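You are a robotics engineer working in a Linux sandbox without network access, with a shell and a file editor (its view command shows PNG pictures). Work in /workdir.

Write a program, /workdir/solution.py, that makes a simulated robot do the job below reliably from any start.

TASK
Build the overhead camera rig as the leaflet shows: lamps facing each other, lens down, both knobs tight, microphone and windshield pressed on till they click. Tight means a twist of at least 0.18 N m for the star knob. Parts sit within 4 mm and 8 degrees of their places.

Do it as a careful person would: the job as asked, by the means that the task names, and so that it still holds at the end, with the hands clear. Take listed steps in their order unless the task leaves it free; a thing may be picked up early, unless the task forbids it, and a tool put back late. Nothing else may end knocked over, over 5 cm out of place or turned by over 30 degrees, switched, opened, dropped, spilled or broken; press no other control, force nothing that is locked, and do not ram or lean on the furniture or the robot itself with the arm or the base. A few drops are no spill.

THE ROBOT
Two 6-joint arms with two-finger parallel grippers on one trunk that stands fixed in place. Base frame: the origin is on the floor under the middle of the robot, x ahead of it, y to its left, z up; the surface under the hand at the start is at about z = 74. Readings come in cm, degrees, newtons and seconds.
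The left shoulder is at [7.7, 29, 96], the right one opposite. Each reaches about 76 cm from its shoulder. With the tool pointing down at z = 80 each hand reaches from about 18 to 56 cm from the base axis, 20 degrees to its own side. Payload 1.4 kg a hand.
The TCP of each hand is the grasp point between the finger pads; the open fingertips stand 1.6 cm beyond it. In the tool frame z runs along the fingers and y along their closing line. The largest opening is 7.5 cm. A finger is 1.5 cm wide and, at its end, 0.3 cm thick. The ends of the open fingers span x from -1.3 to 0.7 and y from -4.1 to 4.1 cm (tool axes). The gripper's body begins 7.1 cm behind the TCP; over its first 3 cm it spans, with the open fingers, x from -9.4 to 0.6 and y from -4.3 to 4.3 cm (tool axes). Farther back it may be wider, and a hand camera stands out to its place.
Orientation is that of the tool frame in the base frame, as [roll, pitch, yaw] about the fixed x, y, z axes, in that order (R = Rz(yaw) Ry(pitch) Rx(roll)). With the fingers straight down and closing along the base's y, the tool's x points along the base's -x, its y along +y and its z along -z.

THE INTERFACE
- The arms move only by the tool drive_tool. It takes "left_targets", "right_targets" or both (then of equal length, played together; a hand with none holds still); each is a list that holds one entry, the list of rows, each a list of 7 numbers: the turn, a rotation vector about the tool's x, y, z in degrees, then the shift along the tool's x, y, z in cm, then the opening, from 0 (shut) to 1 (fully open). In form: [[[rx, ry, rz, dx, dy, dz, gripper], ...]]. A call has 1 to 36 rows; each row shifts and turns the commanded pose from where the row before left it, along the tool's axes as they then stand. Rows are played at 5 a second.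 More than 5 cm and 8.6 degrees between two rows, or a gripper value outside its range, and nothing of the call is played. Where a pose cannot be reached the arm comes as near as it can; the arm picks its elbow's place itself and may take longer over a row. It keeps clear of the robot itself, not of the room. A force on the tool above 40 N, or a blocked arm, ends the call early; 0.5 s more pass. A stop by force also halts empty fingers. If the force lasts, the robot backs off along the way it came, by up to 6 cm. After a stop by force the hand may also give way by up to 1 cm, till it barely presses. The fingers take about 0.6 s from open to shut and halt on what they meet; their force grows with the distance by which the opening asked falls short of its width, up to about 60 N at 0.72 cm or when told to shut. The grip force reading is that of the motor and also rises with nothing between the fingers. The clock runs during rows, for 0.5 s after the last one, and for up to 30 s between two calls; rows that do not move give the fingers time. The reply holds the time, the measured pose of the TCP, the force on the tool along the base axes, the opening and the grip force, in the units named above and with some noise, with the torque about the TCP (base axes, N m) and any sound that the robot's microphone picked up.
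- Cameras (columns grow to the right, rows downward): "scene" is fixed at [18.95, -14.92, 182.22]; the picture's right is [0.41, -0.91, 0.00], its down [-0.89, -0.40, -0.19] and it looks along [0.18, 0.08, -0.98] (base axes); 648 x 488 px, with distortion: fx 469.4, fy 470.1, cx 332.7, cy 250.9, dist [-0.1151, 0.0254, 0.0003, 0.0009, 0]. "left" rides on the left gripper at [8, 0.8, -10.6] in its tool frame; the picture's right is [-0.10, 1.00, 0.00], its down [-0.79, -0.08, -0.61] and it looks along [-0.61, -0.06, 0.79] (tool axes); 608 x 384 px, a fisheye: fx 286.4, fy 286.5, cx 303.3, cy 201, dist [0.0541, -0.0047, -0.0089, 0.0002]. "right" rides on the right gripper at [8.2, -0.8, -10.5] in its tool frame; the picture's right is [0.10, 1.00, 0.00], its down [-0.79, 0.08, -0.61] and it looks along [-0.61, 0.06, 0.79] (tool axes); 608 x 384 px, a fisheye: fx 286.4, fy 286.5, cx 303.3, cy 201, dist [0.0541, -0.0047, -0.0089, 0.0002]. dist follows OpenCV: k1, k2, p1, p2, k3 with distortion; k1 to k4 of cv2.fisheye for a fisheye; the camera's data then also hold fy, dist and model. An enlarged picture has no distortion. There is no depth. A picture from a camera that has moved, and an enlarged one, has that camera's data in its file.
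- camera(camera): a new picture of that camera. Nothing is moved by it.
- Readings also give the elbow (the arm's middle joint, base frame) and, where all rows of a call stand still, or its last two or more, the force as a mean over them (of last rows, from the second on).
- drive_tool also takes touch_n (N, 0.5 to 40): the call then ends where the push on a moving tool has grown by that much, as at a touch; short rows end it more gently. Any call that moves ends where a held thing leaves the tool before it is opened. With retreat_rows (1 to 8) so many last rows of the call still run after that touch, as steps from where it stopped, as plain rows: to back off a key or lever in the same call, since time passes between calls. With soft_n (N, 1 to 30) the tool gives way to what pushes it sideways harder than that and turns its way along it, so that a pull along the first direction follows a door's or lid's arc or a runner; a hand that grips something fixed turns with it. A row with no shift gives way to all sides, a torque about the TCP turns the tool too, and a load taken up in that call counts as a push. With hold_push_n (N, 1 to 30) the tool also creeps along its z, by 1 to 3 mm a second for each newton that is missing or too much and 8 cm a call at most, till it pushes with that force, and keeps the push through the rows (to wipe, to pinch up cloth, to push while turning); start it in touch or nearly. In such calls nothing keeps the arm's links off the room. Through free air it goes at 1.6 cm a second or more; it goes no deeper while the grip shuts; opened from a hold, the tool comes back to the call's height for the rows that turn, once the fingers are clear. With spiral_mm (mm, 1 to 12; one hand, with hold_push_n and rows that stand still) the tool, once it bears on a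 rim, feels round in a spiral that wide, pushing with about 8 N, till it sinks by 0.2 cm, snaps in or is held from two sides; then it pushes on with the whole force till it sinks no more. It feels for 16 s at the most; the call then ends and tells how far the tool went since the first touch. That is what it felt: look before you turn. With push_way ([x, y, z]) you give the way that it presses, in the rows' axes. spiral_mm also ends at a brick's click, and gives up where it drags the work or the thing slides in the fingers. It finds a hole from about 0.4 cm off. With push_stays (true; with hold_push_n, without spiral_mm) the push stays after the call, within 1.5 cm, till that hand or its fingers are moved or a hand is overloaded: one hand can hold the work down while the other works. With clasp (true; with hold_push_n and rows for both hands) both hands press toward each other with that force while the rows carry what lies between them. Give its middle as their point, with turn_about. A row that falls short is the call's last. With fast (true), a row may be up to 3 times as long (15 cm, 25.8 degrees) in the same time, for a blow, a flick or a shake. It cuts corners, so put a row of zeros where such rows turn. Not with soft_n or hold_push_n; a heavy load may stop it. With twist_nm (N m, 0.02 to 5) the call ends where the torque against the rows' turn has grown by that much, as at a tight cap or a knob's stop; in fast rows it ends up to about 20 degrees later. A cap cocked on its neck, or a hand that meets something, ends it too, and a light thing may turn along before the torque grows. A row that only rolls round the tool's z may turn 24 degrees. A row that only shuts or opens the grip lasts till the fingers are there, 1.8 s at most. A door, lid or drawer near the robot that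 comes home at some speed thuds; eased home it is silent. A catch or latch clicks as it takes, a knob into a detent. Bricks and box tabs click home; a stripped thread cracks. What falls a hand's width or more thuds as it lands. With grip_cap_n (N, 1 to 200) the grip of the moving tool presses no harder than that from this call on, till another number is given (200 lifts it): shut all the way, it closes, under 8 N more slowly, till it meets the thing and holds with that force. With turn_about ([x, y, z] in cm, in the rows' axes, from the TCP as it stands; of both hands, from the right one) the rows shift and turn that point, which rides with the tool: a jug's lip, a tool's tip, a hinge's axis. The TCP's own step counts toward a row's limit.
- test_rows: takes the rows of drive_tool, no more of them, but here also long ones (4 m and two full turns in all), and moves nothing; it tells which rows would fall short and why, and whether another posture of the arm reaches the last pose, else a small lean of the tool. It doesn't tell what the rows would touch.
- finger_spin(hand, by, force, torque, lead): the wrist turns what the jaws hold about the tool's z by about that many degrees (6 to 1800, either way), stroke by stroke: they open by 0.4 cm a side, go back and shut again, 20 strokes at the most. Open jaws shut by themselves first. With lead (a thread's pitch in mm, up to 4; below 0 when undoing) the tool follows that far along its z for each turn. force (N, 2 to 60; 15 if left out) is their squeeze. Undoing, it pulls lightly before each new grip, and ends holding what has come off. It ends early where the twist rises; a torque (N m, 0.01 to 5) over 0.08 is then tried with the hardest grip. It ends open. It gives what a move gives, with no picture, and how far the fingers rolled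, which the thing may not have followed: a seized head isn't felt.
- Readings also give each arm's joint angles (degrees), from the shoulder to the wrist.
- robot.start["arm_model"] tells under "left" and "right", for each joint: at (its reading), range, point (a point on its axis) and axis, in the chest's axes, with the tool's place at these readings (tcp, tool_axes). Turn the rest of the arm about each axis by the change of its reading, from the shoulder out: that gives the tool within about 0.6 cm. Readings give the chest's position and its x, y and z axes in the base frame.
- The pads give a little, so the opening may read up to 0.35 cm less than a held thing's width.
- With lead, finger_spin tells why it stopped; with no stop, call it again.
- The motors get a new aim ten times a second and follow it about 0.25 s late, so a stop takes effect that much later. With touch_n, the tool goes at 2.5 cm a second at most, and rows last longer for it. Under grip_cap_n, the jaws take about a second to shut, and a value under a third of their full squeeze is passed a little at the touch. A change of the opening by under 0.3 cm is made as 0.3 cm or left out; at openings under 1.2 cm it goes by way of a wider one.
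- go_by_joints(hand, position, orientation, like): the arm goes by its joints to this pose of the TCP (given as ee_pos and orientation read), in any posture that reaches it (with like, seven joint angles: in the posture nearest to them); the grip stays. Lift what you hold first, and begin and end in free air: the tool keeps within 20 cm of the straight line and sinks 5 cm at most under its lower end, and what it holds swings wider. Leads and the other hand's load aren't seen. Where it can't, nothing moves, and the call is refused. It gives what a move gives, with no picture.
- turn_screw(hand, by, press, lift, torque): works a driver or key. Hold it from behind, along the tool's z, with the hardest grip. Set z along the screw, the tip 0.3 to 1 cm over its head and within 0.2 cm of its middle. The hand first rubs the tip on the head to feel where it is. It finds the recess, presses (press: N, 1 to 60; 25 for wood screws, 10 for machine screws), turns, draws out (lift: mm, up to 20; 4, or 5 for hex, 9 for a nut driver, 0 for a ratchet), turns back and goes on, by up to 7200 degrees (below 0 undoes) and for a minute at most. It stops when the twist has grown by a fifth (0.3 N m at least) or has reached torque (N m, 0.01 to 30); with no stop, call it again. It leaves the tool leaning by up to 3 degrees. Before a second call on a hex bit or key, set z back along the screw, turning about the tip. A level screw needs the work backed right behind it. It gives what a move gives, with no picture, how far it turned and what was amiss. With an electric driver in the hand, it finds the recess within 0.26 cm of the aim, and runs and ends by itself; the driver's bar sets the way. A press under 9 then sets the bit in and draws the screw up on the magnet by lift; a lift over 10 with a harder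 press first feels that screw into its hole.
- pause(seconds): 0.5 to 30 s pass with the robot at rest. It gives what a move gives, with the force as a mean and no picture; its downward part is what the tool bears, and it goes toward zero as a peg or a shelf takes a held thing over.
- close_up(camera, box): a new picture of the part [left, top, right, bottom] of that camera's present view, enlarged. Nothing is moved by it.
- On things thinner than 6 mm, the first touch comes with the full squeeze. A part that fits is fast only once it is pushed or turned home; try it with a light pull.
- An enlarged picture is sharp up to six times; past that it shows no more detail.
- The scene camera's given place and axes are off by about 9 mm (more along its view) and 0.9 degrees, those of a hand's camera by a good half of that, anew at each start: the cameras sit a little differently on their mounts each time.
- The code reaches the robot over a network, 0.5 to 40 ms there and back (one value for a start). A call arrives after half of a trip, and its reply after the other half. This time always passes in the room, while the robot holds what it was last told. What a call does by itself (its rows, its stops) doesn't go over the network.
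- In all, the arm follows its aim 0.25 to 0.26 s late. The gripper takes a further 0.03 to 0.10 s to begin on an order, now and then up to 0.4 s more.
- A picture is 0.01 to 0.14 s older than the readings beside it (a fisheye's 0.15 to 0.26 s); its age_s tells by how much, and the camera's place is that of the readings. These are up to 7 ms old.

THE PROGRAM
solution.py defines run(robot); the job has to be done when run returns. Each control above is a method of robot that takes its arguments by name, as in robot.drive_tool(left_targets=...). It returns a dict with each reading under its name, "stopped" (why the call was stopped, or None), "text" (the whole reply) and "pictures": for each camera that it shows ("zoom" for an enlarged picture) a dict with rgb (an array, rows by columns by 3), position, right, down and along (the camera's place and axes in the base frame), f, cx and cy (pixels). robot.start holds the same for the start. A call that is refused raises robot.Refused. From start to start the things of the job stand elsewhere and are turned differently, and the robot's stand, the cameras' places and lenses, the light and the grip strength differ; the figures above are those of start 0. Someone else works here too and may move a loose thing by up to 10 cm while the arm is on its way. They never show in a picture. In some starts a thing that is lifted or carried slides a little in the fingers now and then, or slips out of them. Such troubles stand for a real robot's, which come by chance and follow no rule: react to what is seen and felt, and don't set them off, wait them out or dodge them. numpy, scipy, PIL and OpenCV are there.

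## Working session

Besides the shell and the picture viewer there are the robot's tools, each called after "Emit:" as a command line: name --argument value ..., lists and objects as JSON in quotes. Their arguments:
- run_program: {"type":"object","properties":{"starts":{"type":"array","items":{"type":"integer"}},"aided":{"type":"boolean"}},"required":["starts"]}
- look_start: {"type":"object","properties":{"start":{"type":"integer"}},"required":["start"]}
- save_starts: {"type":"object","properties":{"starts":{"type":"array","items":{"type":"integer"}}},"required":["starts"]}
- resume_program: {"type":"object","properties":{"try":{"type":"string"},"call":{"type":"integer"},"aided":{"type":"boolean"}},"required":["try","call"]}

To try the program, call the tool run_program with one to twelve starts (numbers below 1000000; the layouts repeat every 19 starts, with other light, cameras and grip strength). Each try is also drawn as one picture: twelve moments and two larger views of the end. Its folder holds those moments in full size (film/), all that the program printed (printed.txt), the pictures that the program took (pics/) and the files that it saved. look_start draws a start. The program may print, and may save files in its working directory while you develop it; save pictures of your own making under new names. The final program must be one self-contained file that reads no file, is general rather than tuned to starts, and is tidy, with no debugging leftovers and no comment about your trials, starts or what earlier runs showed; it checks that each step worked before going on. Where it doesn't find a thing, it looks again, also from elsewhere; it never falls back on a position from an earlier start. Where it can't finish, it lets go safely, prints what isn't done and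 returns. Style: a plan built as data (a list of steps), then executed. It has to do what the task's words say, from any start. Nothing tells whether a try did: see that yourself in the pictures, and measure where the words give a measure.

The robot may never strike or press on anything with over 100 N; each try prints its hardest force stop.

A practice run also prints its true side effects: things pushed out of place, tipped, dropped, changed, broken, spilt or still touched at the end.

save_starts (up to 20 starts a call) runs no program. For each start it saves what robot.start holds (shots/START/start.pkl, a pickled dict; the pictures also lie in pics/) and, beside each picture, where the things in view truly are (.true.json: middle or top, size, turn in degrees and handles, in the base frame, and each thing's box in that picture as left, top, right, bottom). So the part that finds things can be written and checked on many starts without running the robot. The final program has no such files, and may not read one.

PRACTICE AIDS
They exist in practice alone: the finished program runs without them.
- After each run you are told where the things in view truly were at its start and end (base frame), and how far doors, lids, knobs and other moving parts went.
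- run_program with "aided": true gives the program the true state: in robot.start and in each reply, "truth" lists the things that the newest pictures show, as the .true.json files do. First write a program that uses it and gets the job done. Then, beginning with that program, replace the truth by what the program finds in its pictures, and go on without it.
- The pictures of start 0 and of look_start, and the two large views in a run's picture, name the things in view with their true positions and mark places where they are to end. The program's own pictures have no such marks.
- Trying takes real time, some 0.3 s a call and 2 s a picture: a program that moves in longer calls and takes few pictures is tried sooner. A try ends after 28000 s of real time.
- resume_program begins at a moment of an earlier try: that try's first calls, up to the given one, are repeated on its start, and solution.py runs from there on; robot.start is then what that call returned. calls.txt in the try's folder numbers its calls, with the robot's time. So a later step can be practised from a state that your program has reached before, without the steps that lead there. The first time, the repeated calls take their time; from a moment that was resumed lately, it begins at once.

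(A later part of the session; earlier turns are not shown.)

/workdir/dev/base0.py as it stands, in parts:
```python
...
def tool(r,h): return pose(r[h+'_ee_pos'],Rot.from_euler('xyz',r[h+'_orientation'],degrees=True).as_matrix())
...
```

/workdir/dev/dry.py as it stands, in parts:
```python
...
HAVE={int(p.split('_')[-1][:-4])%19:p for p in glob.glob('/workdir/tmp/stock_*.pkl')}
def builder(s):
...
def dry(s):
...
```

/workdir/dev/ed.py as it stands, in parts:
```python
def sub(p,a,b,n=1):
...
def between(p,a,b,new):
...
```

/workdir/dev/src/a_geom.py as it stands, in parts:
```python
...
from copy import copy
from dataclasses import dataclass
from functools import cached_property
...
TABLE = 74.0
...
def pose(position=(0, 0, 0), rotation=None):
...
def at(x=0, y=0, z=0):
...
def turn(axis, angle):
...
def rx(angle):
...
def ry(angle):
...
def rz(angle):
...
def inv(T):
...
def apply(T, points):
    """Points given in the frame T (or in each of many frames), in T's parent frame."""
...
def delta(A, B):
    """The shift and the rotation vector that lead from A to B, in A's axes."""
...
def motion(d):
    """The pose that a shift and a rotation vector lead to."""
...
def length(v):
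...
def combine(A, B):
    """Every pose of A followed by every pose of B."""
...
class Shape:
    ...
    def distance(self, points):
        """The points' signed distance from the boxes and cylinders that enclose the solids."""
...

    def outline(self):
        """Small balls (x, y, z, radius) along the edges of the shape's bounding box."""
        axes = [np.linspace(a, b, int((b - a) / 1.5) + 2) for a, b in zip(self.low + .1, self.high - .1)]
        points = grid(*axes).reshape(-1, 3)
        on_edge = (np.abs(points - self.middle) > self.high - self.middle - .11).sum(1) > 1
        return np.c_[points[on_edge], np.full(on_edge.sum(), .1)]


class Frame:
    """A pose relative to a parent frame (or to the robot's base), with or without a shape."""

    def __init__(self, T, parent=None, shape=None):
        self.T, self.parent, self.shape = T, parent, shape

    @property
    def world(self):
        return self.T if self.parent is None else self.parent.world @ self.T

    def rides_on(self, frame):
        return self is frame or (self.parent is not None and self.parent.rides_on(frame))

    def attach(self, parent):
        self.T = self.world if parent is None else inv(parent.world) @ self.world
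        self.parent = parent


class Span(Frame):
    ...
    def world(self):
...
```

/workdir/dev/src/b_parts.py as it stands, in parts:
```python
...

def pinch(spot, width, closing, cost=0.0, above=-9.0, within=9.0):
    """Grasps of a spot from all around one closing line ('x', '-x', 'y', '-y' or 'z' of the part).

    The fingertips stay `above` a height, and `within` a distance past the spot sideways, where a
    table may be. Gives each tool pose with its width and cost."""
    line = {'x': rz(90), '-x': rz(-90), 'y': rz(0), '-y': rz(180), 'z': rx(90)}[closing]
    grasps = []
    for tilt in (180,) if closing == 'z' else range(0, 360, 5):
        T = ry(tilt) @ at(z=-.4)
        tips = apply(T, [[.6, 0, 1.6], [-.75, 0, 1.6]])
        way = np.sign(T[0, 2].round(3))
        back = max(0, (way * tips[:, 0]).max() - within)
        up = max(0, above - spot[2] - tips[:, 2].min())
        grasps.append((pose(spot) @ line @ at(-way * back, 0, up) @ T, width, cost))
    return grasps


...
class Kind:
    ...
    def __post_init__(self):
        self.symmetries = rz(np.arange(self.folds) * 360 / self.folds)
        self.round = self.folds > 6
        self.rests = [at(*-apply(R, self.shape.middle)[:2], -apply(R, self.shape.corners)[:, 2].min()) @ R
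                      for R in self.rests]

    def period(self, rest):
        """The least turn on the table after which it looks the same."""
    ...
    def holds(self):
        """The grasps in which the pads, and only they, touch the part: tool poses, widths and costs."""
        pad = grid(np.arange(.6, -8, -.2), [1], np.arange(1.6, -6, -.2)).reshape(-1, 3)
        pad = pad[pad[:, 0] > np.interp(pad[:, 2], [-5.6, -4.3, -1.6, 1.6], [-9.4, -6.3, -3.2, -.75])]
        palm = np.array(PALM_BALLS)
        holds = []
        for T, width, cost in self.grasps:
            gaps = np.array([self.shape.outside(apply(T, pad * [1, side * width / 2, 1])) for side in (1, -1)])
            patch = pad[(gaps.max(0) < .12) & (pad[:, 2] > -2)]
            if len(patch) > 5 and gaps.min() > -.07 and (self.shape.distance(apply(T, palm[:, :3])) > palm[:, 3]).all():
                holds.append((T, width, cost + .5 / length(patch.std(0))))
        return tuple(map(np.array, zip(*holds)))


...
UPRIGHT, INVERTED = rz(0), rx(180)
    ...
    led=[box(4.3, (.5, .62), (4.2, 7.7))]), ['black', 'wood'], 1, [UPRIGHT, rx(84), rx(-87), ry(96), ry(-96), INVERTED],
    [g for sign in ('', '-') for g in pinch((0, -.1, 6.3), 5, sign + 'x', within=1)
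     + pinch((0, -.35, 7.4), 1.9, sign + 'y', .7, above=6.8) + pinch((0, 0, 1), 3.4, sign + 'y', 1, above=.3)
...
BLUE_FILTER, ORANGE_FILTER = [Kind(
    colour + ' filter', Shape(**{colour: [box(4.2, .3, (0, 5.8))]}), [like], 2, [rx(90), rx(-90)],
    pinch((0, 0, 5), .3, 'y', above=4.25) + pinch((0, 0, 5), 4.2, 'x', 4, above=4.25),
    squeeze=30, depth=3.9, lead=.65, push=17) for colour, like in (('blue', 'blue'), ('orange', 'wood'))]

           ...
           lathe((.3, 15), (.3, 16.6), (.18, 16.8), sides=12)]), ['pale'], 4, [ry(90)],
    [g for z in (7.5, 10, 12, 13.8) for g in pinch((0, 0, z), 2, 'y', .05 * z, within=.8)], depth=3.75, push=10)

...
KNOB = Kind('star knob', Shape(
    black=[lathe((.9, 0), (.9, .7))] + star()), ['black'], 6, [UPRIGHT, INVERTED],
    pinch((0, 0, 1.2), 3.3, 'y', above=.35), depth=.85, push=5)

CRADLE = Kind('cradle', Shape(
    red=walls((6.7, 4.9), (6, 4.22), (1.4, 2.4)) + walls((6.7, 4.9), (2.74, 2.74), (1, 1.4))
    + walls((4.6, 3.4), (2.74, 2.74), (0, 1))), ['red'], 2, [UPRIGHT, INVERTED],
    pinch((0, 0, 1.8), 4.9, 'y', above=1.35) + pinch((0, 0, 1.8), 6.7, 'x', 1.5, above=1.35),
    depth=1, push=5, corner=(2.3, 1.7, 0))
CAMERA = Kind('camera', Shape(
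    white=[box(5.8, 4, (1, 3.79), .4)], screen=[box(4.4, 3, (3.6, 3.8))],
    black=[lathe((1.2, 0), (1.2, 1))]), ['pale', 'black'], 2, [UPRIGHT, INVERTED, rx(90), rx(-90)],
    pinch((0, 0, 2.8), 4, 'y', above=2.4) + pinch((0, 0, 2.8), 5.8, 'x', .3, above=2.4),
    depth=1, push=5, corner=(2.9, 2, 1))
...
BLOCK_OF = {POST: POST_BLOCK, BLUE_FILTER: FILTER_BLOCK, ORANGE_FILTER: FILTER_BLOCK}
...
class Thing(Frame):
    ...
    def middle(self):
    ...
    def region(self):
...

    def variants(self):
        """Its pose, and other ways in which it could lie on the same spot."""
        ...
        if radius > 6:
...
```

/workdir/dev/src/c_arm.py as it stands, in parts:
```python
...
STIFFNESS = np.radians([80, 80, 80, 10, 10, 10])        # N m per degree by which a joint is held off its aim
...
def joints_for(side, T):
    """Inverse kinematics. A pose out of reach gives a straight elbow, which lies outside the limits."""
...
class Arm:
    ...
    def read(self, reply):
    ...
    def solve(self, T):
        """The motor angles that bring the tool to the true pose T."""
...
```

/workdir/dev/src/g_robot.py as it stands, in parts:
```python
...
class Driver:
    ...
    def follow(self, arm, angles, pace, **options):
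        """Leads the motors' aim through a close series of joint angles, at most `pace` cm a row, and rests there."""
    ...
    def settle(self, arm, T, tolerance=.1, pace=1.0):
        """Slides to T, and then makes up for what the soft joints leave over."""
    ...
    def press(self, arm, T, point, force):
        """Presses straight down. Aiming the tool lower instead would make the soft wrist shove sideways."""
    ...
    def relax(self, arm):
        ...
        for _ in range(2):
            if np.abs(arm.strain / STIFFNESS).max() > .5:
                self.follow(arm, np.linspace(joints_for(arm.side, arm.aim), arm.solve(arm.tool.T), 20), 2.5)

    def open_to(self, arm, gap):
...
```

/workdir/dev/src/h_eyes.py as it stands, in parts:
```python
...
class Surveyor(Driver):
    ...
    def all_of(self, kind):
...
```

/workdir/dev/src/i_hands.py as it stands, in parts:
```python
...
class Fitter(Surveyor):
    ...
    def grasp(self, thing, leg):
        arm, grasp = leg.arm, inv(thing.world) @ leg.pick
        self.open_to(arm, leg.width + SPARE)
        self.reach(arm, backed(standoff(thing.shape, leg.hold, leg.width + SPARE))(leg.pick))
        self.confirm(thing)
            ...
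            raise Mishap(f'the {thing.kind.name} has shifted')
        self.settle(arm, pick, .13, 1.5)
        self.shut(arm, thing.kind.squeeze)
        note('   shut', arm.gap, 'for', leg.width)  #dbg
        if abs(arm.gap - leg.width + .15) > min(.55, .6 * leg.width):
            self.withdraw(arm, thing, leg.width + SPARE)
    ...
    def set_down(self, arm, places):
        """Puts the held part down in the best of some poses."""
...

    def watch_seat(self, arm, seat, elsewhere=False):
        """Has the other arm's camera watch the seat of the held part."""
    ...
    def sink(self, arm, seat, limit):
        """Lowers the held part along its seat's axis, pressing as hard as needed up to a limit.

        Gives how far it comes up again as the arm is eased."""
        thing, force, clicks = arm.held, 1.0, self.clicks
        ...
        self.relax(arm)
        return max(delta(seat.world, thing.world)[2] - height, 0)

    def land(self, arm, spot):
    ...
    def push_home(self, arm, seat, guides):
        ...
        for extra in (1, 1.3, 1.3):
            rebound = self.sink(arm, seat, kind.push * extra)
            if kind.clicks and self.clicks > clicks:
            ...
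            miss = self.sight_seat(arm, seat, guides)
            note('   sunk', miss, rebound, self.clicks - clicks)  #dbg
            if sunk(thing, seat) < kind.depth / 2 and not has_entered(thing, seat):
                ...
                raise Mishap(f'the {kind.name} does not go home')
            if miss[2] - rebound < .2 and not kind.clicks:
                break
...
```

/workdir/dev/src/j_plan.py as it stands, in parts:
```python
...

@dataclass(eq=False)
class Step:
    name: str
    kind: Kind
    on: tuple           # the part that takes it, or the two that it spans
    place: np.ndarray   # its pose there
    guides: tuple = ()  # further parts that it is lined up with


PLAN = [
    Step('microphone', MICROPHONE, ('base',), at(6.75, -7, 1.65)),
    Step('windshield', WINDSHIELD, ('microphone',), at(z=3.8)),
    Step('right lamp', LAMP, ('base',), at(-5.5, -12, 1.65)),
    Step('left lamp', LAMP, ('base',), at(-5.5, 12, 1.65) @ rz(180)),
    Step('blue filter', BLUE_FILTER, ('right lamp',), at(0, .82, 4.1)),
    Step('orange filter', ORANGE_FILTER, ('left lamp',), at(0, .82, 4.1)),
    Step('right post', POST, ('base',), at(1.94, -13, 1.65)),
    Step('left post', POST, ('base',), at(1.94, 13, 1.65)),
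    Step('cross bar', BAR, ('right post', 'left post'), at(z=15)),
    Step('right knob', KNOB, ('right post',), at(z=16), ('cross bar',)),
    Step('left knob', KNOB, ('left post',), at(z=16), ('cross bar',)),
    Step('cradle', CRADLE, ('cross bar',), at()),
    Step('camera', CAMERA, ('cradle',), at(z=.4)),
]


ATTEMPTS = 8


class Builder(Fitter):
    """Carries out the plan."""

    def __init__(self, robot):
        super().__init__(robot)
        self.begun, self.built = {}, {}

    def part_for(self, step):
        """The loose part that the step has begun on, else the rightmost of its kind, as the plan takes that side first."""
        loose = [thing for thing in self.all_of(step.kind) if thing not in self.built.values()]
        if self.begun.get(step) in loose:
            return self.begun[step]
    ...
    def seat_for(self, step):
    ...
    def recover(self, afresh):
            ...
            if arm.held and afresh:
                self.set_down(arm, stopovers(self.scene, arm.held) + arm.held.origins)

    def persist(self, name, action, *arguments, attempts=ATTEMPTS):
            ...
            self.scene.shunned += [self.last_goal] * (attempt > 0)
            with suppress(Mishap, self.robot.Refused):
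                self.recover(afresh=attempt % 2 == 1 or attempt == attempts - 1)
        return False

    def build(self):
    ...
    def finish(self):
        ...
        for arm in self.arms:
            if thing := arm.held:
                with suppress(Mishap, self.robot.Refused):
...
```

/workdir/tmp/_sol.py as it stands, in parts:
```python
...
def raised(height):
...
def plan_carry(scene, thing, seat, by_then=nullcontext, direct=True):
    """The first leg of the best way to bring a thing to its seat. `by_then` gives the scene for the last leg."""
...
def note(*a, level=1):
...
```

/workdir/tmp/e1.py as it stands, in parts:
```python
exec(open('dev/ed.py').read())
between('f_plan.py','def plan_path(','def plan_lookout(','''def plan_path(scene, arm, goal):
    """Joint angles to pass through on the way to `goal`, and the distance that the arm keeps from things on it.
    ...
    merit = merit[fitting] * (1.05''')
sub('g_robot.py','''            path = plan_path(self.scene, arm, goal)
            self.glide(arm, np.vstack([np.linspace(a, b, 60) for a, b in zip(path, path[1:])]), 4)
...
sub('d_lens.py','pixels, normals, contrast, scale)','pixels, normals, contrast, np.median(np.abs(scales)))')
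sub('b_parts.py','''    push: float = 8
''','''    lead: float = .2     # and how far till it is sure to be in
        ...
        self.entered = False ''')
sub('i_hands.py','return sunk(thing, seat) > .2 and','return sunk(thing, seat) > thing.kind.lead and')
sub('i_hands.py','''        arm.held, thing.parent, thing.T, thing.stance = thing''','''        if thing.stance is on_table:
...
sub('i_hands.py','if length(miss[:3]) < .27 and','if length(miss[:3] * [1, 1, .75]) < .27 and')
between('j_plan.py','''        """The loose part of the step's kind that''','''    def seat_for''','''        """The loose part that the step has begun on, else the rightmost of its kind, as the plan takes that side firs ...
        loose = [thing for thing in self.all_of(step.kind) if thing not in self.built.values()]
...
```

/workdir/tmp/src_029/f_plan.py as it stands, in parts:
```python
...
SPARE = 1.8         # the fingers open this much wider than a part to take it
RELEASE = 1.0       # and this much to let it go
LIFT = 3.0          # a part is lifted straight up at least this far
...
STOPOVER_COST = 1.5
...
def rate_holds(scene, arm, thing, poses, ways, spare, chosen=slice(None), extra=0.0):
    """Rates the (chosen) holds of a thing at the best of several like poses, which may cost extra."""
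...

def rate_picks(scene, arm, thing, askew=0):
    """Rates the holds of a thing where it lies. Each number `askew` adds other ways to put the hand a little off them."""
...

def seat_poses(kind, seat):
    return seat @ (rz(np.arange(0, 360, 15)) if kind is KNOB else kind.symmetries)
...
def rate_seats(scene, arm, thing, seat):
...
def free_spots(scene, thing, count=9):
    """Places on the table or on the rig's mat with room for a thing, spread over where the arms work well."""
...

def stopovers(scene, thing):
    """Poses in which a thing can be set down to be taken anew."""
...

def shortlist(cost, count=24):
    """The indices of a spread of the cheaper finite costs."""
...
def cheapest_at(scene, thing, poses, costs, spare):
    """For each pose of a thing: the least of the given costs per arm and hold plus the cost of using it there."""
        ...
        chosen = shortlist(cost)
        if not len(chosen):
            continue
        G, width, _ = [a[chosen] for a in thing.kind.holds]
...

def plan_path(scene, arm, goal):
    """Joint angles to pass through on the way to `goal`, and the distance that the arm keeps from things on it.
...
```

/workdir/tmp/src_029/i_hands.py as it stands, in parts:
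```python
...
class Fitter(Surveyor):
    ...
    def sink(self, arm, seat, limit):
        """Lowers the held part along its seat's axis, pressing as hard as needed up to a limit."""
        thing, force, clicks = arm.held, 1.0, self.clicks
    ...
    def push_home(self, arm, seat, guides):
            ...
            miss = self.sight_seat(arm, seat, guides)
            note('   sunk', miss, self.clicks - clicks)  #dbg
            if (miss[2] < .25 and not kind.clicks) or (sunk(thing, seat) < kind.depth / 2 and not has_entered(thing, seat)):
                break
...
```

```bash
cd /workdir && export OMP_NUM_THREADS=1 && python - <<'E'
exec(open('dev/ed.py').read())
sub('i_hands.py','''        """Lowers the held part along its seat's axis, pressing as hard as needed up to a limit.

        Gives how far it comes up again as the arm is eased."""''','''        """Lowers the held part along its seat's axis, pressing as hard as needed up to a limit."""''')
sub('i_hands.py','''        return max(delta(seat.world, thing.world)[2] - height, 0)
''','''        if delta(seat.world, thing.world)[2] > height + .25:
            self.press(arm, raised(height)(seat.world) @ inv(thing.T), seat.world[:3, 3], 1)
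''')
sub('i_hands.py','rebound = self.sink(','self.sink(')
sub('i_hands.py',"miss, rebound, self.clicks","miss, self.clicks")
sub('i_hands.py',"miss[2] - rebound < .2 and","miss[2] < .25 and")
sub('g_robot.py','''                self.follow(arm, np.linspace(joints_for(arm.side, arm.aim), arm.solve(arm.tool.T), 20), 2.5)
''','''                q, T, s = arm.q, arm.tool.T, arm.strain / STIFFNESS + arm.lead  #dbg
                self.follow(arm, np.linspace(joints_for(arm.side, arm.aim), arm.solve(arm.tool.T), 20), 2.5)
                note('      relax', q, s, arm.q - q, arm.strain / STIFFNESS + arm.lead, arm.tool.T[:3, 3] - T[:3, 3], level=3)  #dbg
''')
sub('b_parts.py',"pinch((0, -.1, 6.3), 5, sign + 'x', within=1)","pinch((0, -.1, 6.3), 5, sign + 'x', .3, within=1)\n     + pinch((0, -.1, 5.2), 5, sign + 'x', within=1)")
sub('b_parts.py',"pinch((0, 0, z), 2, 'y', .05 * z, within=.8)","pinch((0, 0, z), 2, 'y', 2 / (15 - z), within=.8)")
E
sed -n '/def follow/,/def glide/p' dev/src/g_robot.py | head -3; cat dev/dry.py
```

```text
    def follow(self, arm, angles, pace, **options):
        """Leads the motors' aim through a close series of joint angles, at most `pace` cm a row, and rests there."""
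        angles = np.vstack([joints_for(arm.side, arm.aim), angles])
exec(open('/workdir/dev/lib.py').read())
DEBUG['level']=0
HAVE={int(p.split('_')[-1][:-4])%19:p for p in glob.glob('/workdir/tmp/stock_*.pkl')}
def builder(s):
    if s in HAVE:
        b=restore(HAVE[s])
    else:
        b=Builder.__new__(Builder); b.arms=[Arm(n,start(s)) for n in ('left','right')]; b.scene=Scene(b.arms); b.built={}; b.letdowns=[]
        b.scene.things=true_things(s); b.rig=b.all_of(BASE)[0]
        for t in b.scene.things:
            if t.kind is not BASE: t.stance=on_table
            if t.kind in BLOCK_OF: t.attach(b.all_of(BLOCK_OF[t.kind])[0]); t.stance=in_slot
        xy=grid(*FLOOR_PLAN); h=np.zeros(xy.shape[:2]); leaf=[t for t in truth(s) if t['name']=='leaflet']
        if leaf:
            c=leaf[0]['centre']; d=xy[...,0]-(c[0]-9.5); h=np.where((d>0)&(abs(xy[...,1]-c[1])<22),np.minimum(1.5+2.1*d,35),0)
        h[xy[...,1]>b.rig.T[1,3]+51]=10
        b.scene.furnish(h,(h==0)&(xy[...,0]>17.5)&(xy[...,1]>b.rig.T[1,3]-52)); b.leaf=bool(leaf)
    for t in b.scene.things: t.shape=t.kind.shape
    b.begun={}; b.scene.shunned=[]
    for a in b.arms: a.q=PARK; a.correct(a.bent_pose())
    return b
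def plan(b,thing,step,direct=True):
    with b.foresee(step): seat=b.seat_for(step).world
    return plan_carry(b.scene,thing,seat,lambda:b.foresee(step),direct),seat
def way(b,arm,T):
    g=PARK if T is None else arm.solve(T); t=time.time()
    try: p,m=plan_path(b.scene,arm,g); r='' if m==MARGIN else f'~{m}'
    except Mishap: r=f'[NOWAY {b.scene.clearance(arm,np.array([arm.q,g]),arm.gap,load=arm.held)}]'
    arm.q=g; arm.correct(arm.bent_pose()); b.t+=time.time()-t
    return r
def carry(b,thing,leg,seat):
    arm=leg.arm; arm.gap=min(7.5,leg.width+SPARE); b.scene.other(arm).q=ASIDE; arm.q=PARK
    r=way(b,arm,backed(standoff(thing.shape,leg.hold,arm.gap))(leg.pick))
    arm.q=arm.solve(raised(3+(thing.stance is in_slot))(leg.pick)); arm.correct(arm.bent_pose()); arm.gap=leg.width
    arm.held,thing.parent,thing.T=thing,arm.tool,inv(leg.hold); k=thing.kind
    if leg.stopover is None: P=b.best_pose(arm,seat_poses(k,seat),seat_ways(k,seat)); h=k.depth+2.5
    else: P=b.best_pose(arm,combine(leg.stopover,k.symmetries),[raised(3)]); h=3
    r+=','+way(b,arm,raised(h)(P)@leg.hold)
    arm.held,thing.parent,thing.T=None,None,P; arm.gap=min(7.5,leg.width+1.15)
    arm.q=arm.solve(backed(standoff(thing.shape,leg.hold,arm.gap))(P@leg.hold)); arm.correct(arm.bent_pose())
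    r+=','+way(b,arm,None)
    return '' if r==',,' else '('+r+')'
def dry(s):
    b=builder(s); out=[]; b.t=0; t0=time.time()
    for step in PLAN:
        for later,thing in b.shut_in(step):
            leg,_=plan(b,thing,later,False); out.append(f'<{later.name} {leg.cost:.0f}>')
            if leg.arm: thing.T,thing.parent,thing.stance=leg.stopover,None,on_table
        thing=b.part_for(step); txt=''
        for k in range(3):
            leg,seat=plan(b,thing,step); txt+=f'{leg.cost:.0f}'+(leg.arm.name[0] if leg.arm else '')
            if leg.arm: txt+=carry(b,thing,leg,seat)
            if leg.stopover is None: break
            thing.T,thing.parent,thing.stance=leg.stopover,None,on_table
        out.append(txt if leg.arm else f'!!{step.name}{txt}{thing.middle[:2].round()}')
        thing.T,thing.parent,thing.stance=seat,None,in_place; b.built[step.name]=thing
    print(s,'*' if s in HAVE else ' ' if b.leaf else '?',' '.join(out),f'({time.time()-t0:.0f}s, paths {b.t:.0f}s)',flush=True)
if __name__=='__main__' and len(sys.argv)>1:
    for s in eval(sys.argv[1]): dry(s)
```

```bash
cd /workdir && export OMP_NUM_THREADS=1 && cat > dev/drops.py <<'E'
"""How often a part that lies anyhow near its way can be planned into its seat."""
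import sys; argv=sys.argv; sys.argv=argv[:1]
exec(open('/workdir/dev/dry.py').read())
def trial(seed,name):
    rng=np.random.default_rng(seed); s=sorted(HAVE)[seed%len(HAVE)]; b=builder(s)
    for step in PLAN:
        thing=b.part_for(step); seat=b.seat_for(step).world
        if step.name==name: break
        thing.T,thing.parent,thing.stance=seat,None,in_place; b.built[step.name]=thing
    a=thing.middle[:2]; thing.parent,thing.stance=None,on_table; r=seed%len(thing.kind.rests)
    for _ in range(3000):
        p=a+(seat[:2,3]-a)*rng.random()*.7+rng.normal(size=2)*5
        thing.T=at(*p,TABLE)@rz(rng.uniform(0,360))@thing.kind.rests[r]
        P=apply(thing.T,thing.shape.outline()[:,:3])
        if b.scene.distance(P,[thing]).min()>.3 and P[:,0].min()>18: break
    txt=''
    for k in range(4):
        leg=plan_carry(b.scene,thing,seat); txt+=f' {leg.cost:.0f}'
        if leg.stopover is None: break
        thing.T=leg.stopover
        if not any(abs(thing.T[2,:3]-R[2,:3]).max()<.01 for R in thing.kind.rests): thing.T=at(*thing.middle[:2],TABLE)@rz(rng.uniform(0,360)); txt+='^'
    return leg.arm is not None,f'r{r}{p.round()}{txt}'
for name in argv[2:]:
    t=time.time(); R=[trial(i,name) for i in range(int(argv[1]))]
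    print(name,sum(r[0] for r in R),'of',len(R),f'{time.time()-t:.0f}s',' | '.join(r[1] for r in R if not r[0] or '^' in r[1]),flush=True)
E
ls tmp/stock_*; (timeout 550 python dev/drops.py 12 microphone windshield "right lamp" "blue filter" "right post" > tmp/o1 &  timeout 550 python dev/drops.py 12 "cross bar" "left knob" cradle camera; wait; cat tmp/o1)
```

```text
tmp/stock_101.pkl
tmp/stock_103.pkl
tmp/stock_104.pkl
tmp/stock_105.pkl
tmp/stock_11.pkl
tmp/stock_12.pkl
tmp/stock_13.pkl
tmp/stock_14.pkl
tmp/stock_15.pkl
tmp/stock_16.pkl
tmp/stock_17.pkl
tmp/stock_18.pkl
tmp/stock_22.pkl
tmp/stock_26.pkl
tmp/stock_43.pkl
tmp/stock_52.pkl
tmp/stock_54.pkl
tmp/stock_55.pkl
tmp/stock_56.pkl
tmp/stock_95.pkl
tmp/stock_96.pkl
tmp/stock_97.pkl
tmp/stock_99.pkl
cross bar 12 of 12 4s 
left knob 6 of 12 7s r1[41. 24.] inf | r1[28. 18.] inf | r1[34. 47.] inf | r1[44. 22.] inf | r1[37. 25.] inf | r1[40. 27.] inf
cradle 6 of 12 8s r1[ 62. -17.] inf | r1[ 28. -20.] inf | r1[ 29. -14.] inf | r1[ 25. -30.] inf | r1[ 24. -51.] inf | r1[ 52. -30.] inf
camera 9 of 12 4s r1[60. 11.] inf | r1[34. 24.] inf | r1[48. 17.] inf
microphone 12 of 12 7s 
windshield 12 of 12 2s 
right lamp 8 of 12 19s r3[ 25. -28.] inf | r5[ 34. -22.] inf | r2[ 61. -36.] inf | r5[ 34. -18.] inf
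blue filter 0 of 12 6s r0[ 35. -33.] inf | r1[ 46. -28.] inf | r0[ 60. -38.] inf | r1[ 65. -14.] inf | r0[ 28. -24.] inf | r1[ 59. -20.] inf | r0[ 59. -31.] inf | r1[ 43. -30.] inf | r0[ 56. -30.] inf | r1[ 35. -21.] inf | r0[ 41. -34.] inf | r1[ 59. -28.] inf
right post 11 of 12 3s r0[ 61. -17.] inf
```

```bash
cd /workdir && export OMP_NUM_THREADS=1 && python - <<'E'
exec(open('dev/ed.py').read())
sub('b_parts.py',"def pinch(spot, width, closing, cost=0.0, above=-9.0, within=9.0):","def pinch(spot, width, closing, cost=0.0, above=-99.0, below=99.0, within=99.0):")
sub('b_parts.py','''    The fingertips stay `above` a height, and `within` a distance past the spot sideways, where a
    table may be. Gives each tool pose with its width and cost."""''','''    The fingertips stay `above` and `below` given heights, and `within` a distance past the spot
    sideways, where a table may be. Gives each tool pose with its width and cost."""''')
sub('b_parts.py',"        up = max(0, above - spot[2] - tips[:, 2].min())\n","        lowest, highest = spot[2] + np.sort(tips[:, 2])\n        up = max(0, above - lowest) if T[2, 2] < .2 else min(0, below - highest)\n")
sub('b_parts.py',"pinch((0, 0, 2.8), 4, 'y', above=2.4) + pinch((0, 0, 2.8), 5.8, 'x', .3, above=2.4)","pinch((0, 0, 2.8), 4, 'y', 0, 2.4, 3.4) + pinch((0, 0, 2.8), 5.8, 'x', .3, 2.4, 3.4)")
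sub('b_parts.py',"[UPRIGHT, INVERTED, rx(90), rx(-90)]","[UPRIGHT, INVERTED, rx(90), ry(90)]")
sub('b_parts.py',"pinch((0, 0, 1.8), 4.9, 'y', above=1.35) + pinch((0, 0, 1.8), 6.7, 'x', 1.5, above=1.35)","pinch((0, 0, 1.8), 4.9, 'y', 0, 1.35, 2.15) + pinch((0, 0, 1.8), 6.7, 'x', 1.5, 1.35, 2.15)")
sub('b_parts.py',"6, [UPRIGHT, INVERTED],\n    pinch((0, 0, 1.2), 3.3, 'y', above=.35)","6, [UPRIGHT, INVERTED, rx(90)],\n    pinch((0, 0, 1.2), 3.3, 'y', 0, .35, 1.6) + pinch((0, 0, 1.2), 3, 'x', 30, .35, 1.6, 1.1)")
sub('b_parts.py',"+ pinch((0, 0, 5), 4.2, 'x', 4, above=4.25),","+ pinch((0, 0, 5), 4.2, 'x', 4, above=4.25)\n    + pinch((0, 0, 5), 4.2, 'x', 15, above=4.25, within=.05),")
sub('b_parts.py',"2, [rx(90), rx(-90)]","2, [rx(90)]")
sub('b_parts.py',"if len(patch) > 5 and","if len(patch) > 1 and")
sub('b_parts.py',"cost + .5 / length(patch.std(0))","cost + .5 / length(patch.std(0)) + 15 * (len(patch) < 6)")
sub('b_parts.py','''        self.rests = [at(*-apply(R, self.shape.middle)[:2], -apply(R, self.shape.corners)[:, 2].min()) @ R
                      for R in self.rests]
''','''        self.rests = [self.shape.resting(R) for R in self.rests]
''')
sub('a_geom.py','''    def outline(self):''','''    def resting(self, T):
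        """The pose T, shifted so that the shape stands on the plane z = 0 with its middle over the origin."""
        return at(*-apply(T, self.middle)[:2], -apply(T, self.corners)[:, 2].min()) @ T

    def outline(self):''')
between('f_plan.py','def rate_picks(','def seat_poses','''def rate_picks(scene, arm, thing, askew=0, spare=SPARE):
    """Rates the holds of a thing where it lies. Each number `askew` adds other ways to put the hand a little off them."""
    limits = (.2, .2, .4, 3, 3, 11 * spare) if thing.parent is None else (0, 0, .2, 5, 5, 5)
    offsets = np.random.default_rng(askew).uniform((-1, -1, 0, -1, -1, -1), 1, (20 if askew else 0, 6)) * limits
    if np.ptp(thing.region[:, 2]) < .8:
        offsets[:, 2:5] = 0
    offsets, middle = np.vstack([np.zeros(6), offsets]), pose(thing.middle)
    poses = combine(middle @ motion(offsets) @ inv(middle), thing.world @ thing.kind.symmetries)
    extra = np.repeat(length(offsets * (5, 5, 5, .3, .3, .25)), thing.kind.folds)
    return rate_holds(scene, arm, thing, poses, [raised(LIFT)], spare, extra=extra)


''')
between('f_plan.py','def stopovers(','def shortlist','''def stopovers(scene, thing, rests=None):
    """Poses in which a thing can be set down to be taken anew; unless told otherwise, upright or as it usually lies."""
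    kind = thing.kind
    if rests is None:
        rests = [R for R in kind.rests if R is kind.rests[0] or R[2, 2] > .99]
    return [pose(spot) @ rz(yaw) @ thing.shape.resting(R) for spot in free_spots(scene, thing)
            for R in rests for yaw in np.arange(0, kind.period(R), 30)]


''')
between('f_plan.py','@dataclass\nclass Leg:','def plan_path','''@dataclass
class Leg:
    """One carry: the arm, its hold of the part, where it takes it, and a stopover unless it ends in the seat."""
    cost: float
    arm: Arm = None
    hold: np.ndarray = None
    width: float = 0
    gap: float = 0
    pick: np.ndarray = None
    stopover: np.ndarray = None


def plan_carry(scene, thing, seat, by_then=nullcontext, direct=True):
    """The first leg of the best way to bring a thing to its seat. `by_then` gives the scene for the last leg.

    A thing that lies too far from upright for that is turned part of the way, and left to tip over."""
    def leg(cost, arm, i, stopover=None):
        return Leg(cost, arm, G[i], width[i], width[i] + spare, picks[arm].tool[i], stopover)

    def by_way_of(poses):
        there, how = cheapest_at(scene, thing, poses, {arm: picks[arm].cost + hold_cost for arm in picks}, RELEASE)
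        return [leg(cost + STOPOVER_COST, *way, T) for cost, way, T in zip(there, how, poses) if way]

    G, width, hold_cost = thing.kind.holds
    with by_then():
        seats = {arm: rate_seats(scene, arm, thing, seat).cost + hold_cost for arm in scene.arms}
    legs = [Leg(np.inf)]
    for askew, spare in enumerate([SPARE] * 8 + [2 * SPARE, 2.5 * SPARE] * 2):
        picks = {arm: rate_picks(scene, arm, thing, askew, spare) for arm in scene.arms}
        for arm in scene.arms if direct else ():
            total = picks[arm].cost + seats[arm]
            legs.append(leg(total.min(), arm, total.argmin()))
        least = min(p.cost.min() for p in picks.values()) + min(c.min() for c in seats.values())
        if least + STOPOVER_COST + 2 < min(each.cost for each in legs):
            firsts = by_way_of(stopovers(scene, thing))
            with by_then():
                onward = cheapest_at(scene, thing, [first.stopover for first in firsts], seats, SPARE)[0]
            legs += [replace(first, cost=first.cost + cost) for first, cost in zip(firsts, onward)]
            if not firsts and thing.world[2, 2] < .5:
                tilted = by_way_of(stopovers(scene, thing, [turn(axis, a) for axis in (0, 1) for a in (55, -55, 80, -80)]))
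                legs += [replace(first, cost=first.cost + 12 - 12 * first.stopover[2, 2]) for first in tilted]
        best = min(legs, key=lambda each: each.cost)
        if best.cost < least + 12 + 5 * askew:
            break
    return best


''')
sub('a_geom.py','from dataclasses import dataclass','from dataclasses import dataclass, replace')
sub('i_hands.py','leg.width + SPARE','leg.gap',0)
sub('i_hands.py','''        self.settle(arm, pick, .13, 1.5)
''','''        self.settle(arm, pick, .13, 1.5)
        if np.ptp(thing.region[:, 2]) < .8:
            self.press(arm, raised(-.2)(pick), thing.middle, 1.5)
''')
sub('f_plan.py',"    if np.ptp(thing.region[:, 2]) < .8:","    if thing.flat:")
sub('i_hands.py',"        if np.ptp(thing.region[:, 2]) < .8:","        if thing.flat:")
sub('b_parts.py','''    def variants(self):''','''    @property
    def flat(self):
        """Whether it lies so low that the fingertips have to touch the table to take it."""
        return np.ptp(self.region[:, 2]) < .8

    def variants(self):''')
sub('i_hands.py','''    def watch_seat(self,''','''    def put_aside(self, arm):
        """Empties the hand: the part is set down in a way that it can lie, or else low over the table as it is held."""
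        thing = arm.held
        with suppress(Mishap):
            return self.set_down(arm, stopovers(self.scene, thing) + thing.origins)
        if arm.held:
            self.set_down(arm, combine(at(z=[0, .7, 1.4]), stopovers(self.scene, thing, ry([180, 150, 210]) @ thing.T)))

    def watch_seat(self,''')
sub('j_plan.py',"self.set_down(arm, stopovers(self.scene, arm.held) + arm.held.origins)","self.put_aside(arm)")
between('j_plan.py','            if thing := arm.held:','            with suppress(Mishap, self.robot.Refused):\n                if arm.held:','''            with suppress(Mishap, self.robot.Refused):
                if arm.held:
                    self.put_aside(arm)
''')
E
sed -i 's/min(7.5,leg.width+SPARE)/min(7.5,leg.gap)/' dev/dry.py
(timeout 550 python dev/drops.py 12 "right lamp" "blue filter" "right post" > tmp/o1 &  timeout 550 python dev/drops.py 12 "left knob" cradle camera "orange filter"; wait; cat tmp/o1)
```

```text
Traceback (most recent call last):
  File "/workdir/dev/drops.py", line 24, in <module>
    t=time.time(); R=[trial(i,name) for i in range(int(argv[1]))]
                      ~~~~~^^^^^^^^
  File "/workdir/dev/drops.py", line 18, in trial
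    leg=plan_carry(b.scene,thing,seat); txt+=f' {leg.cost:.0f}'
  File "/workdir/tmp/_sol.py", line 1340, in plan_carry
    onward = cheapest_at(scene, thing, [first.stopover for first in firsts], seats, SPARE)[0]
             ~~~~~~~~~~~^^^^^^^^^^^^^^^^^^^^^^^^^^^^^^^^^^^^^^^^^^^^^^^^^^^^^^^^^^^^^^^^^^
  File "/workdir/tmp/_sol.py", line 1298, in cheapest_at
    total = total.reshape(len(poses), len(turns), -1).min(1) + cost[chosen]
            ~~~~~~~~~~~~~^^^^^^^^^^^^^^^^^^^^^^^^^^^^
ValueError: cannot reshape array of size 0 into shape (0,6,newaxis)
Traceback (most recent call last):
  File "/workdir/dev/drops.py", line 24, in <module>
    t=time.time(); R=[trial(i,name) for i in range(int(argv[1]))]
                      ~~~~~^^^^^^^^
  File "/workdir/dev/drops.py", line 18, in trial
    leg=plan_carry(b.scene,thing,seat); txt+=f' {leg.cost:.0f}'
  File "/workdir/tmp/_sol.py", line 1340, in plan_carry
    onward = cheapest_at(scene, thing, [first.stopover for first in firsts], seats, SPARE)[0]
             ~~~~~~~~~~~^^^^^^^^^^^^^^^^^^^^^^^^^^^^^^^^^^^^^^^^^^^^^^^^^^^^^^^^^^^^^^^^^^
  File "/workdir/tmp/_sol.py", line 1298, in cheapest_at
    total = total.reshape(len(poses), len(turns), -1).min(1) + cost[chosen]
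            ~~~~~~~~~~~~~^^^^^^^^^^^^^^^^^^^^^^^^^^^^
ValueError: cannot reshape array of size 0 into shape (0,1,newaxis)
```

```bash
cd /workdir && export OMP_NUM_THREADS=1 && python - <<'E'
exec(open('dev/ed.py').read())
sub('f_plan.py',"        if not len(chosen):\n            continue","        if not len(chosen) or not len(poses):\n            continue")
sub('i_hands.py','''    def put_aside(self, arm):
        """Empties the hand: the part is set down in a way that it can lie, or else low over the table as it is held."""''','''    def put_aside(self, arm, anyhow):
        """Sets the held part down in a way that it can lie. Failing that, it may be set down anyhow."""''')
sub('i_hands.py',"        if arm.held:\n            self.set_down(arm, combine","        if arm.held and anyhow:\n            self.set_down(arm, combine")
sub('j_plan.py',"                self.put_aside(arm)\n\n    def persist","                self.put_aside(arm, anyhow=arm.held.kind not in BLOCK_OF)\n\n    def persist")
sub('j_plan.py',"self.put_aside(arm)\n","self.put_aside(arm, anyhow=True)\n")
E
(timeout 550 python dev/drops.py 12 "right lamp" "blue filter" "right post" > tmp/o1 &  timeout 550 python dev/drops.py 12 "left knob" cradle camera "orange filter"; wait; cat tmp/o1)
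```

```text
left knob 8 of 12 29s r1[41. 24.] inf | r2[57.  9.] 45^ 4 | r1[34. 26.] inf | r1[44. 22.] inf | r1[41. 13.] inf
cradle 6 of 12 16s r1[ 62. -17.] inf | r1[ 28. -20.] inf | r1[ 29. -14.] inf | r1[ 25. -30.] inf | r1[ 24. -51.] inf | r1[ 52. -30.] inf
camera 9 of 12 8s r1[60. 11.] inf | r3[39. 38.] 8^ 4 | r1[34. 24.] inf | r2[35. 23.] 9^ 3 | r1[48. 17.] inf | r3[43. 38.] 8^ 5
orange filter 12 of 12 16s 
right lamp 12 of 12 11s r3[ 25. -28.] 15^ 2 | r4[ 28. -29.] 12^ 1 | r5[ 34. -22.] 16^ 3 | r2[ 61. -36.] 10^ 3 | r5[ 34. -18.] 18^ 6 3
blue filter 11 of 12 13s r0[ 65. -14.] inf
right post 12 of 12 3s r0[ 55. -16.] 11^ 5
```

```bash
cd /workdir && export OMP_NUM_THREADS=1 && cat > tmp/u12.py <<'E'
exec(open('/workdir/dev/dry.py').read())
b=builder(1)
for K in KNOB,CRADLE,CAMERA:
    t=b.all_of(K)[0]; G,w,c=K.holds
    tilt=np.degrees(np.arctan2(G[:,2,0],-G[:,2,2])).round()
    for R in K.rests[1],K.shape.resting(rx(90)),K.shape.resting(ry(90)),K.shape.resting(ry(80)),at(z=1)@K.shape.resting(ry(80)):
        t.T=at(35,-45,TABLE)@R; keep_=b.scene.things; b.scene.things=[t]
        cost=np.min([rate_holds(b.scene,b.arms[1],t,at(35,-30,TABLE)@rz(y)@R@K.symmetries,[],SPARE).cost for y in range(0,360,30)],0); b.scene.things=keep_
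        print(K.name,R[2,:3],{float(x):tilt[np.isfinite(cost)&(w==x)].astype(int).tolist() for x in set(w)})
E
python tmp/u12.py
```

```text
star knob [ 0.  0. -1.] {3.0: [180, -175, -170, -165, -160, -155, -150, -145, 135, 140, 145, 150, 155, 160, 165, 170, 175], 3.3: [180, -175, -170, -165, -160, -155, -150, -145, 135, 140, 145, 150, 155, 160, 165, 170, 175]}
star knob [0. 1. 0.] {3.0: [-140, -135, -130, -125, -120, -115, -110, -105, -100, -95, -90, -85, -80, -75, -70, -65, -60, -55, 40, 45, 50, 55, 60, 65, 70, 75, 80, 85, 90, 95, 100, 105, 110, 115, 120, 125], 3.3: []}
star knob [-1.  0.  0.] {3.0: [], 3.3: [-135, -130, -125, -120, -115, -110, -105, -100, -95, -90, -85, -80, -75, -70, -65, -60, -55, 45, 50, 55, 60, 65, 70, 75, 80, 85, 90, 95, 100, 105, 110, 115, 120, 125]}
star knob [-0.98  0.    0.17] {3.0: [], 3.3: [-125, -120, -115, -110, -105, -100, -95, -90, -85, -80, -75, -70, -65, -60, -55, -50, -45, 35, 40, 45, 50, 55, 60, 65, 70, 75, 80, 85, 90, 95, 100, 105, 110, 115]}
star knob [-0.98  0.    0.17] {3.0: [], 3.3: [-130, -125, -120, -115, -110, -105, -100, -95, -90, -85, -80, -75, -70, -65, -60, -55, -50, -45, -40, 30, 35, 40, 45, 50, 55, 60, 65, 70, 75, 80, 85, 90, 95, 100, 105, 110, 115, 120]}
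cradle [ 0.  0. -1.] {4.9: [180, -175, -170, -165, -160, -155, -150, -145, 135, 140, 145, 150, 155, 160, 165, 170, 175], 6.7: [180, -175, -170, -165, -160, -155, -150, -145, 135, 140, 145, 150, 155, 160, 165, 170, 175]}
cradle [0. 1. 0.] {4.9: [], 6.7: [-140, -135, -130, -125, -120, -115, -110, -105, -100, -95, -90, -85, -80, -75, -70, -65, -60, -55, -50, 40, 45, 50, 55, 60, 65, 70, 75, 80, 85, 90, 95, 100, 105, 110, 115, 120, 125, 130]}
cradle [-1.  0.  0.] {4.9: [-145, -140, -135, -130, -125, -120, -115, -110, -105, -100, -95, -90, -85, -80, -75, -70, -65, -60, -55, -50, -45, 35, 40, 45, 50, 55, 60, 65, 70, 75, 80, 85, 90, 95, 100, 105, 110, 115, 120, 125, 130, 135], 6.7: []}
cradle [-0.98  0.    0.17] {4.9: [-135, -130, -125, -120, -115, -110, -105, -100, -95, -90, -85, -80, -75, -70, -65, -60, -55, -50, -45, -40, -35, 25, 30, 35, 40, 45, 50, 55, 60, 65, 70, 75, 80, 85, 90, 95, 100, 105, 110, 115, 120, 125], 6.7: []}
cradle [-0.98  0.    0.17] {4.9: [-135, -130, -125, -120, -115, -110, -105, -100, -95, -90, -85, -80, -75, -70, -65, -60, -55, -50, -45, -40, -35, -30, 20, 25, 30, 35, 40, 45, 50, 55, 60, 65, 70, 75, 80, 85, 90, 95, 100, 105, 110, 115, 120, 125, 130], 6.7: []}
camera [ 0.  0. -1.] {4.0: [180, -175, -170, -165, -160, -155, -150, -145, 135, 140, 145, 150, 155, 160, 165, 170, 175], 5.8: [180, -175, -170, -165, -160, -155, -150, -145, 135, 140, 145, 150, 155, 160, 165, 170, 175]}
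camera [0. 1. 0.] {4.0: [], 5.8: [-140, -135, -130, -125, -120, -115, -110, -105, -100, -95, -90, -85, -80, -75, -70, -65, -60, -55, 40, 45, 50, 55, 60, 65, 70, 75, 80, 85, 90, 95, 100, 105, 110, 115, 120, 125]}
camera [-1.  0.  0.] {4.0: [-140, -135, -130, -125, -120, -115, -110, -105, -100, -95, -90, -85, -80, -75, -70, -65, -60, -55, -50, 40, 45, 50, 55, 60, 65, 70, 75, 80, 85, 90, 95, 100, 105, 110, 115, 120, 125, 130], 5.8: []}
camera [-0.98  0.    0.17] {4.0: [-130, -125, -120, -115, -110, -105, -100, -95, -90, -85, -80, -75, -70, -65, -60, -55, -50, -45, -40, -35, 25, 30, 35, 40, 45, 50, 55, 60, 65, 70, 75, 80, 85, 90, 95, 100, 105, 110, 115, 120], 5.8: []}
camera [-0.98  0.    0.17] {4.0: [-135, -130, -125, -120, -115, -110, -105, -100, -95, -90, -85, -80, -75, -70, -65, -60, -55, -50, -45, -40, -35, -30, 25, 30, 35, 40, 45, 50, 55, 60, 65, 70, 75, 80, 85, 90, 95, 100, 105, 110, 115, 120, 125], 5.8: []}
```

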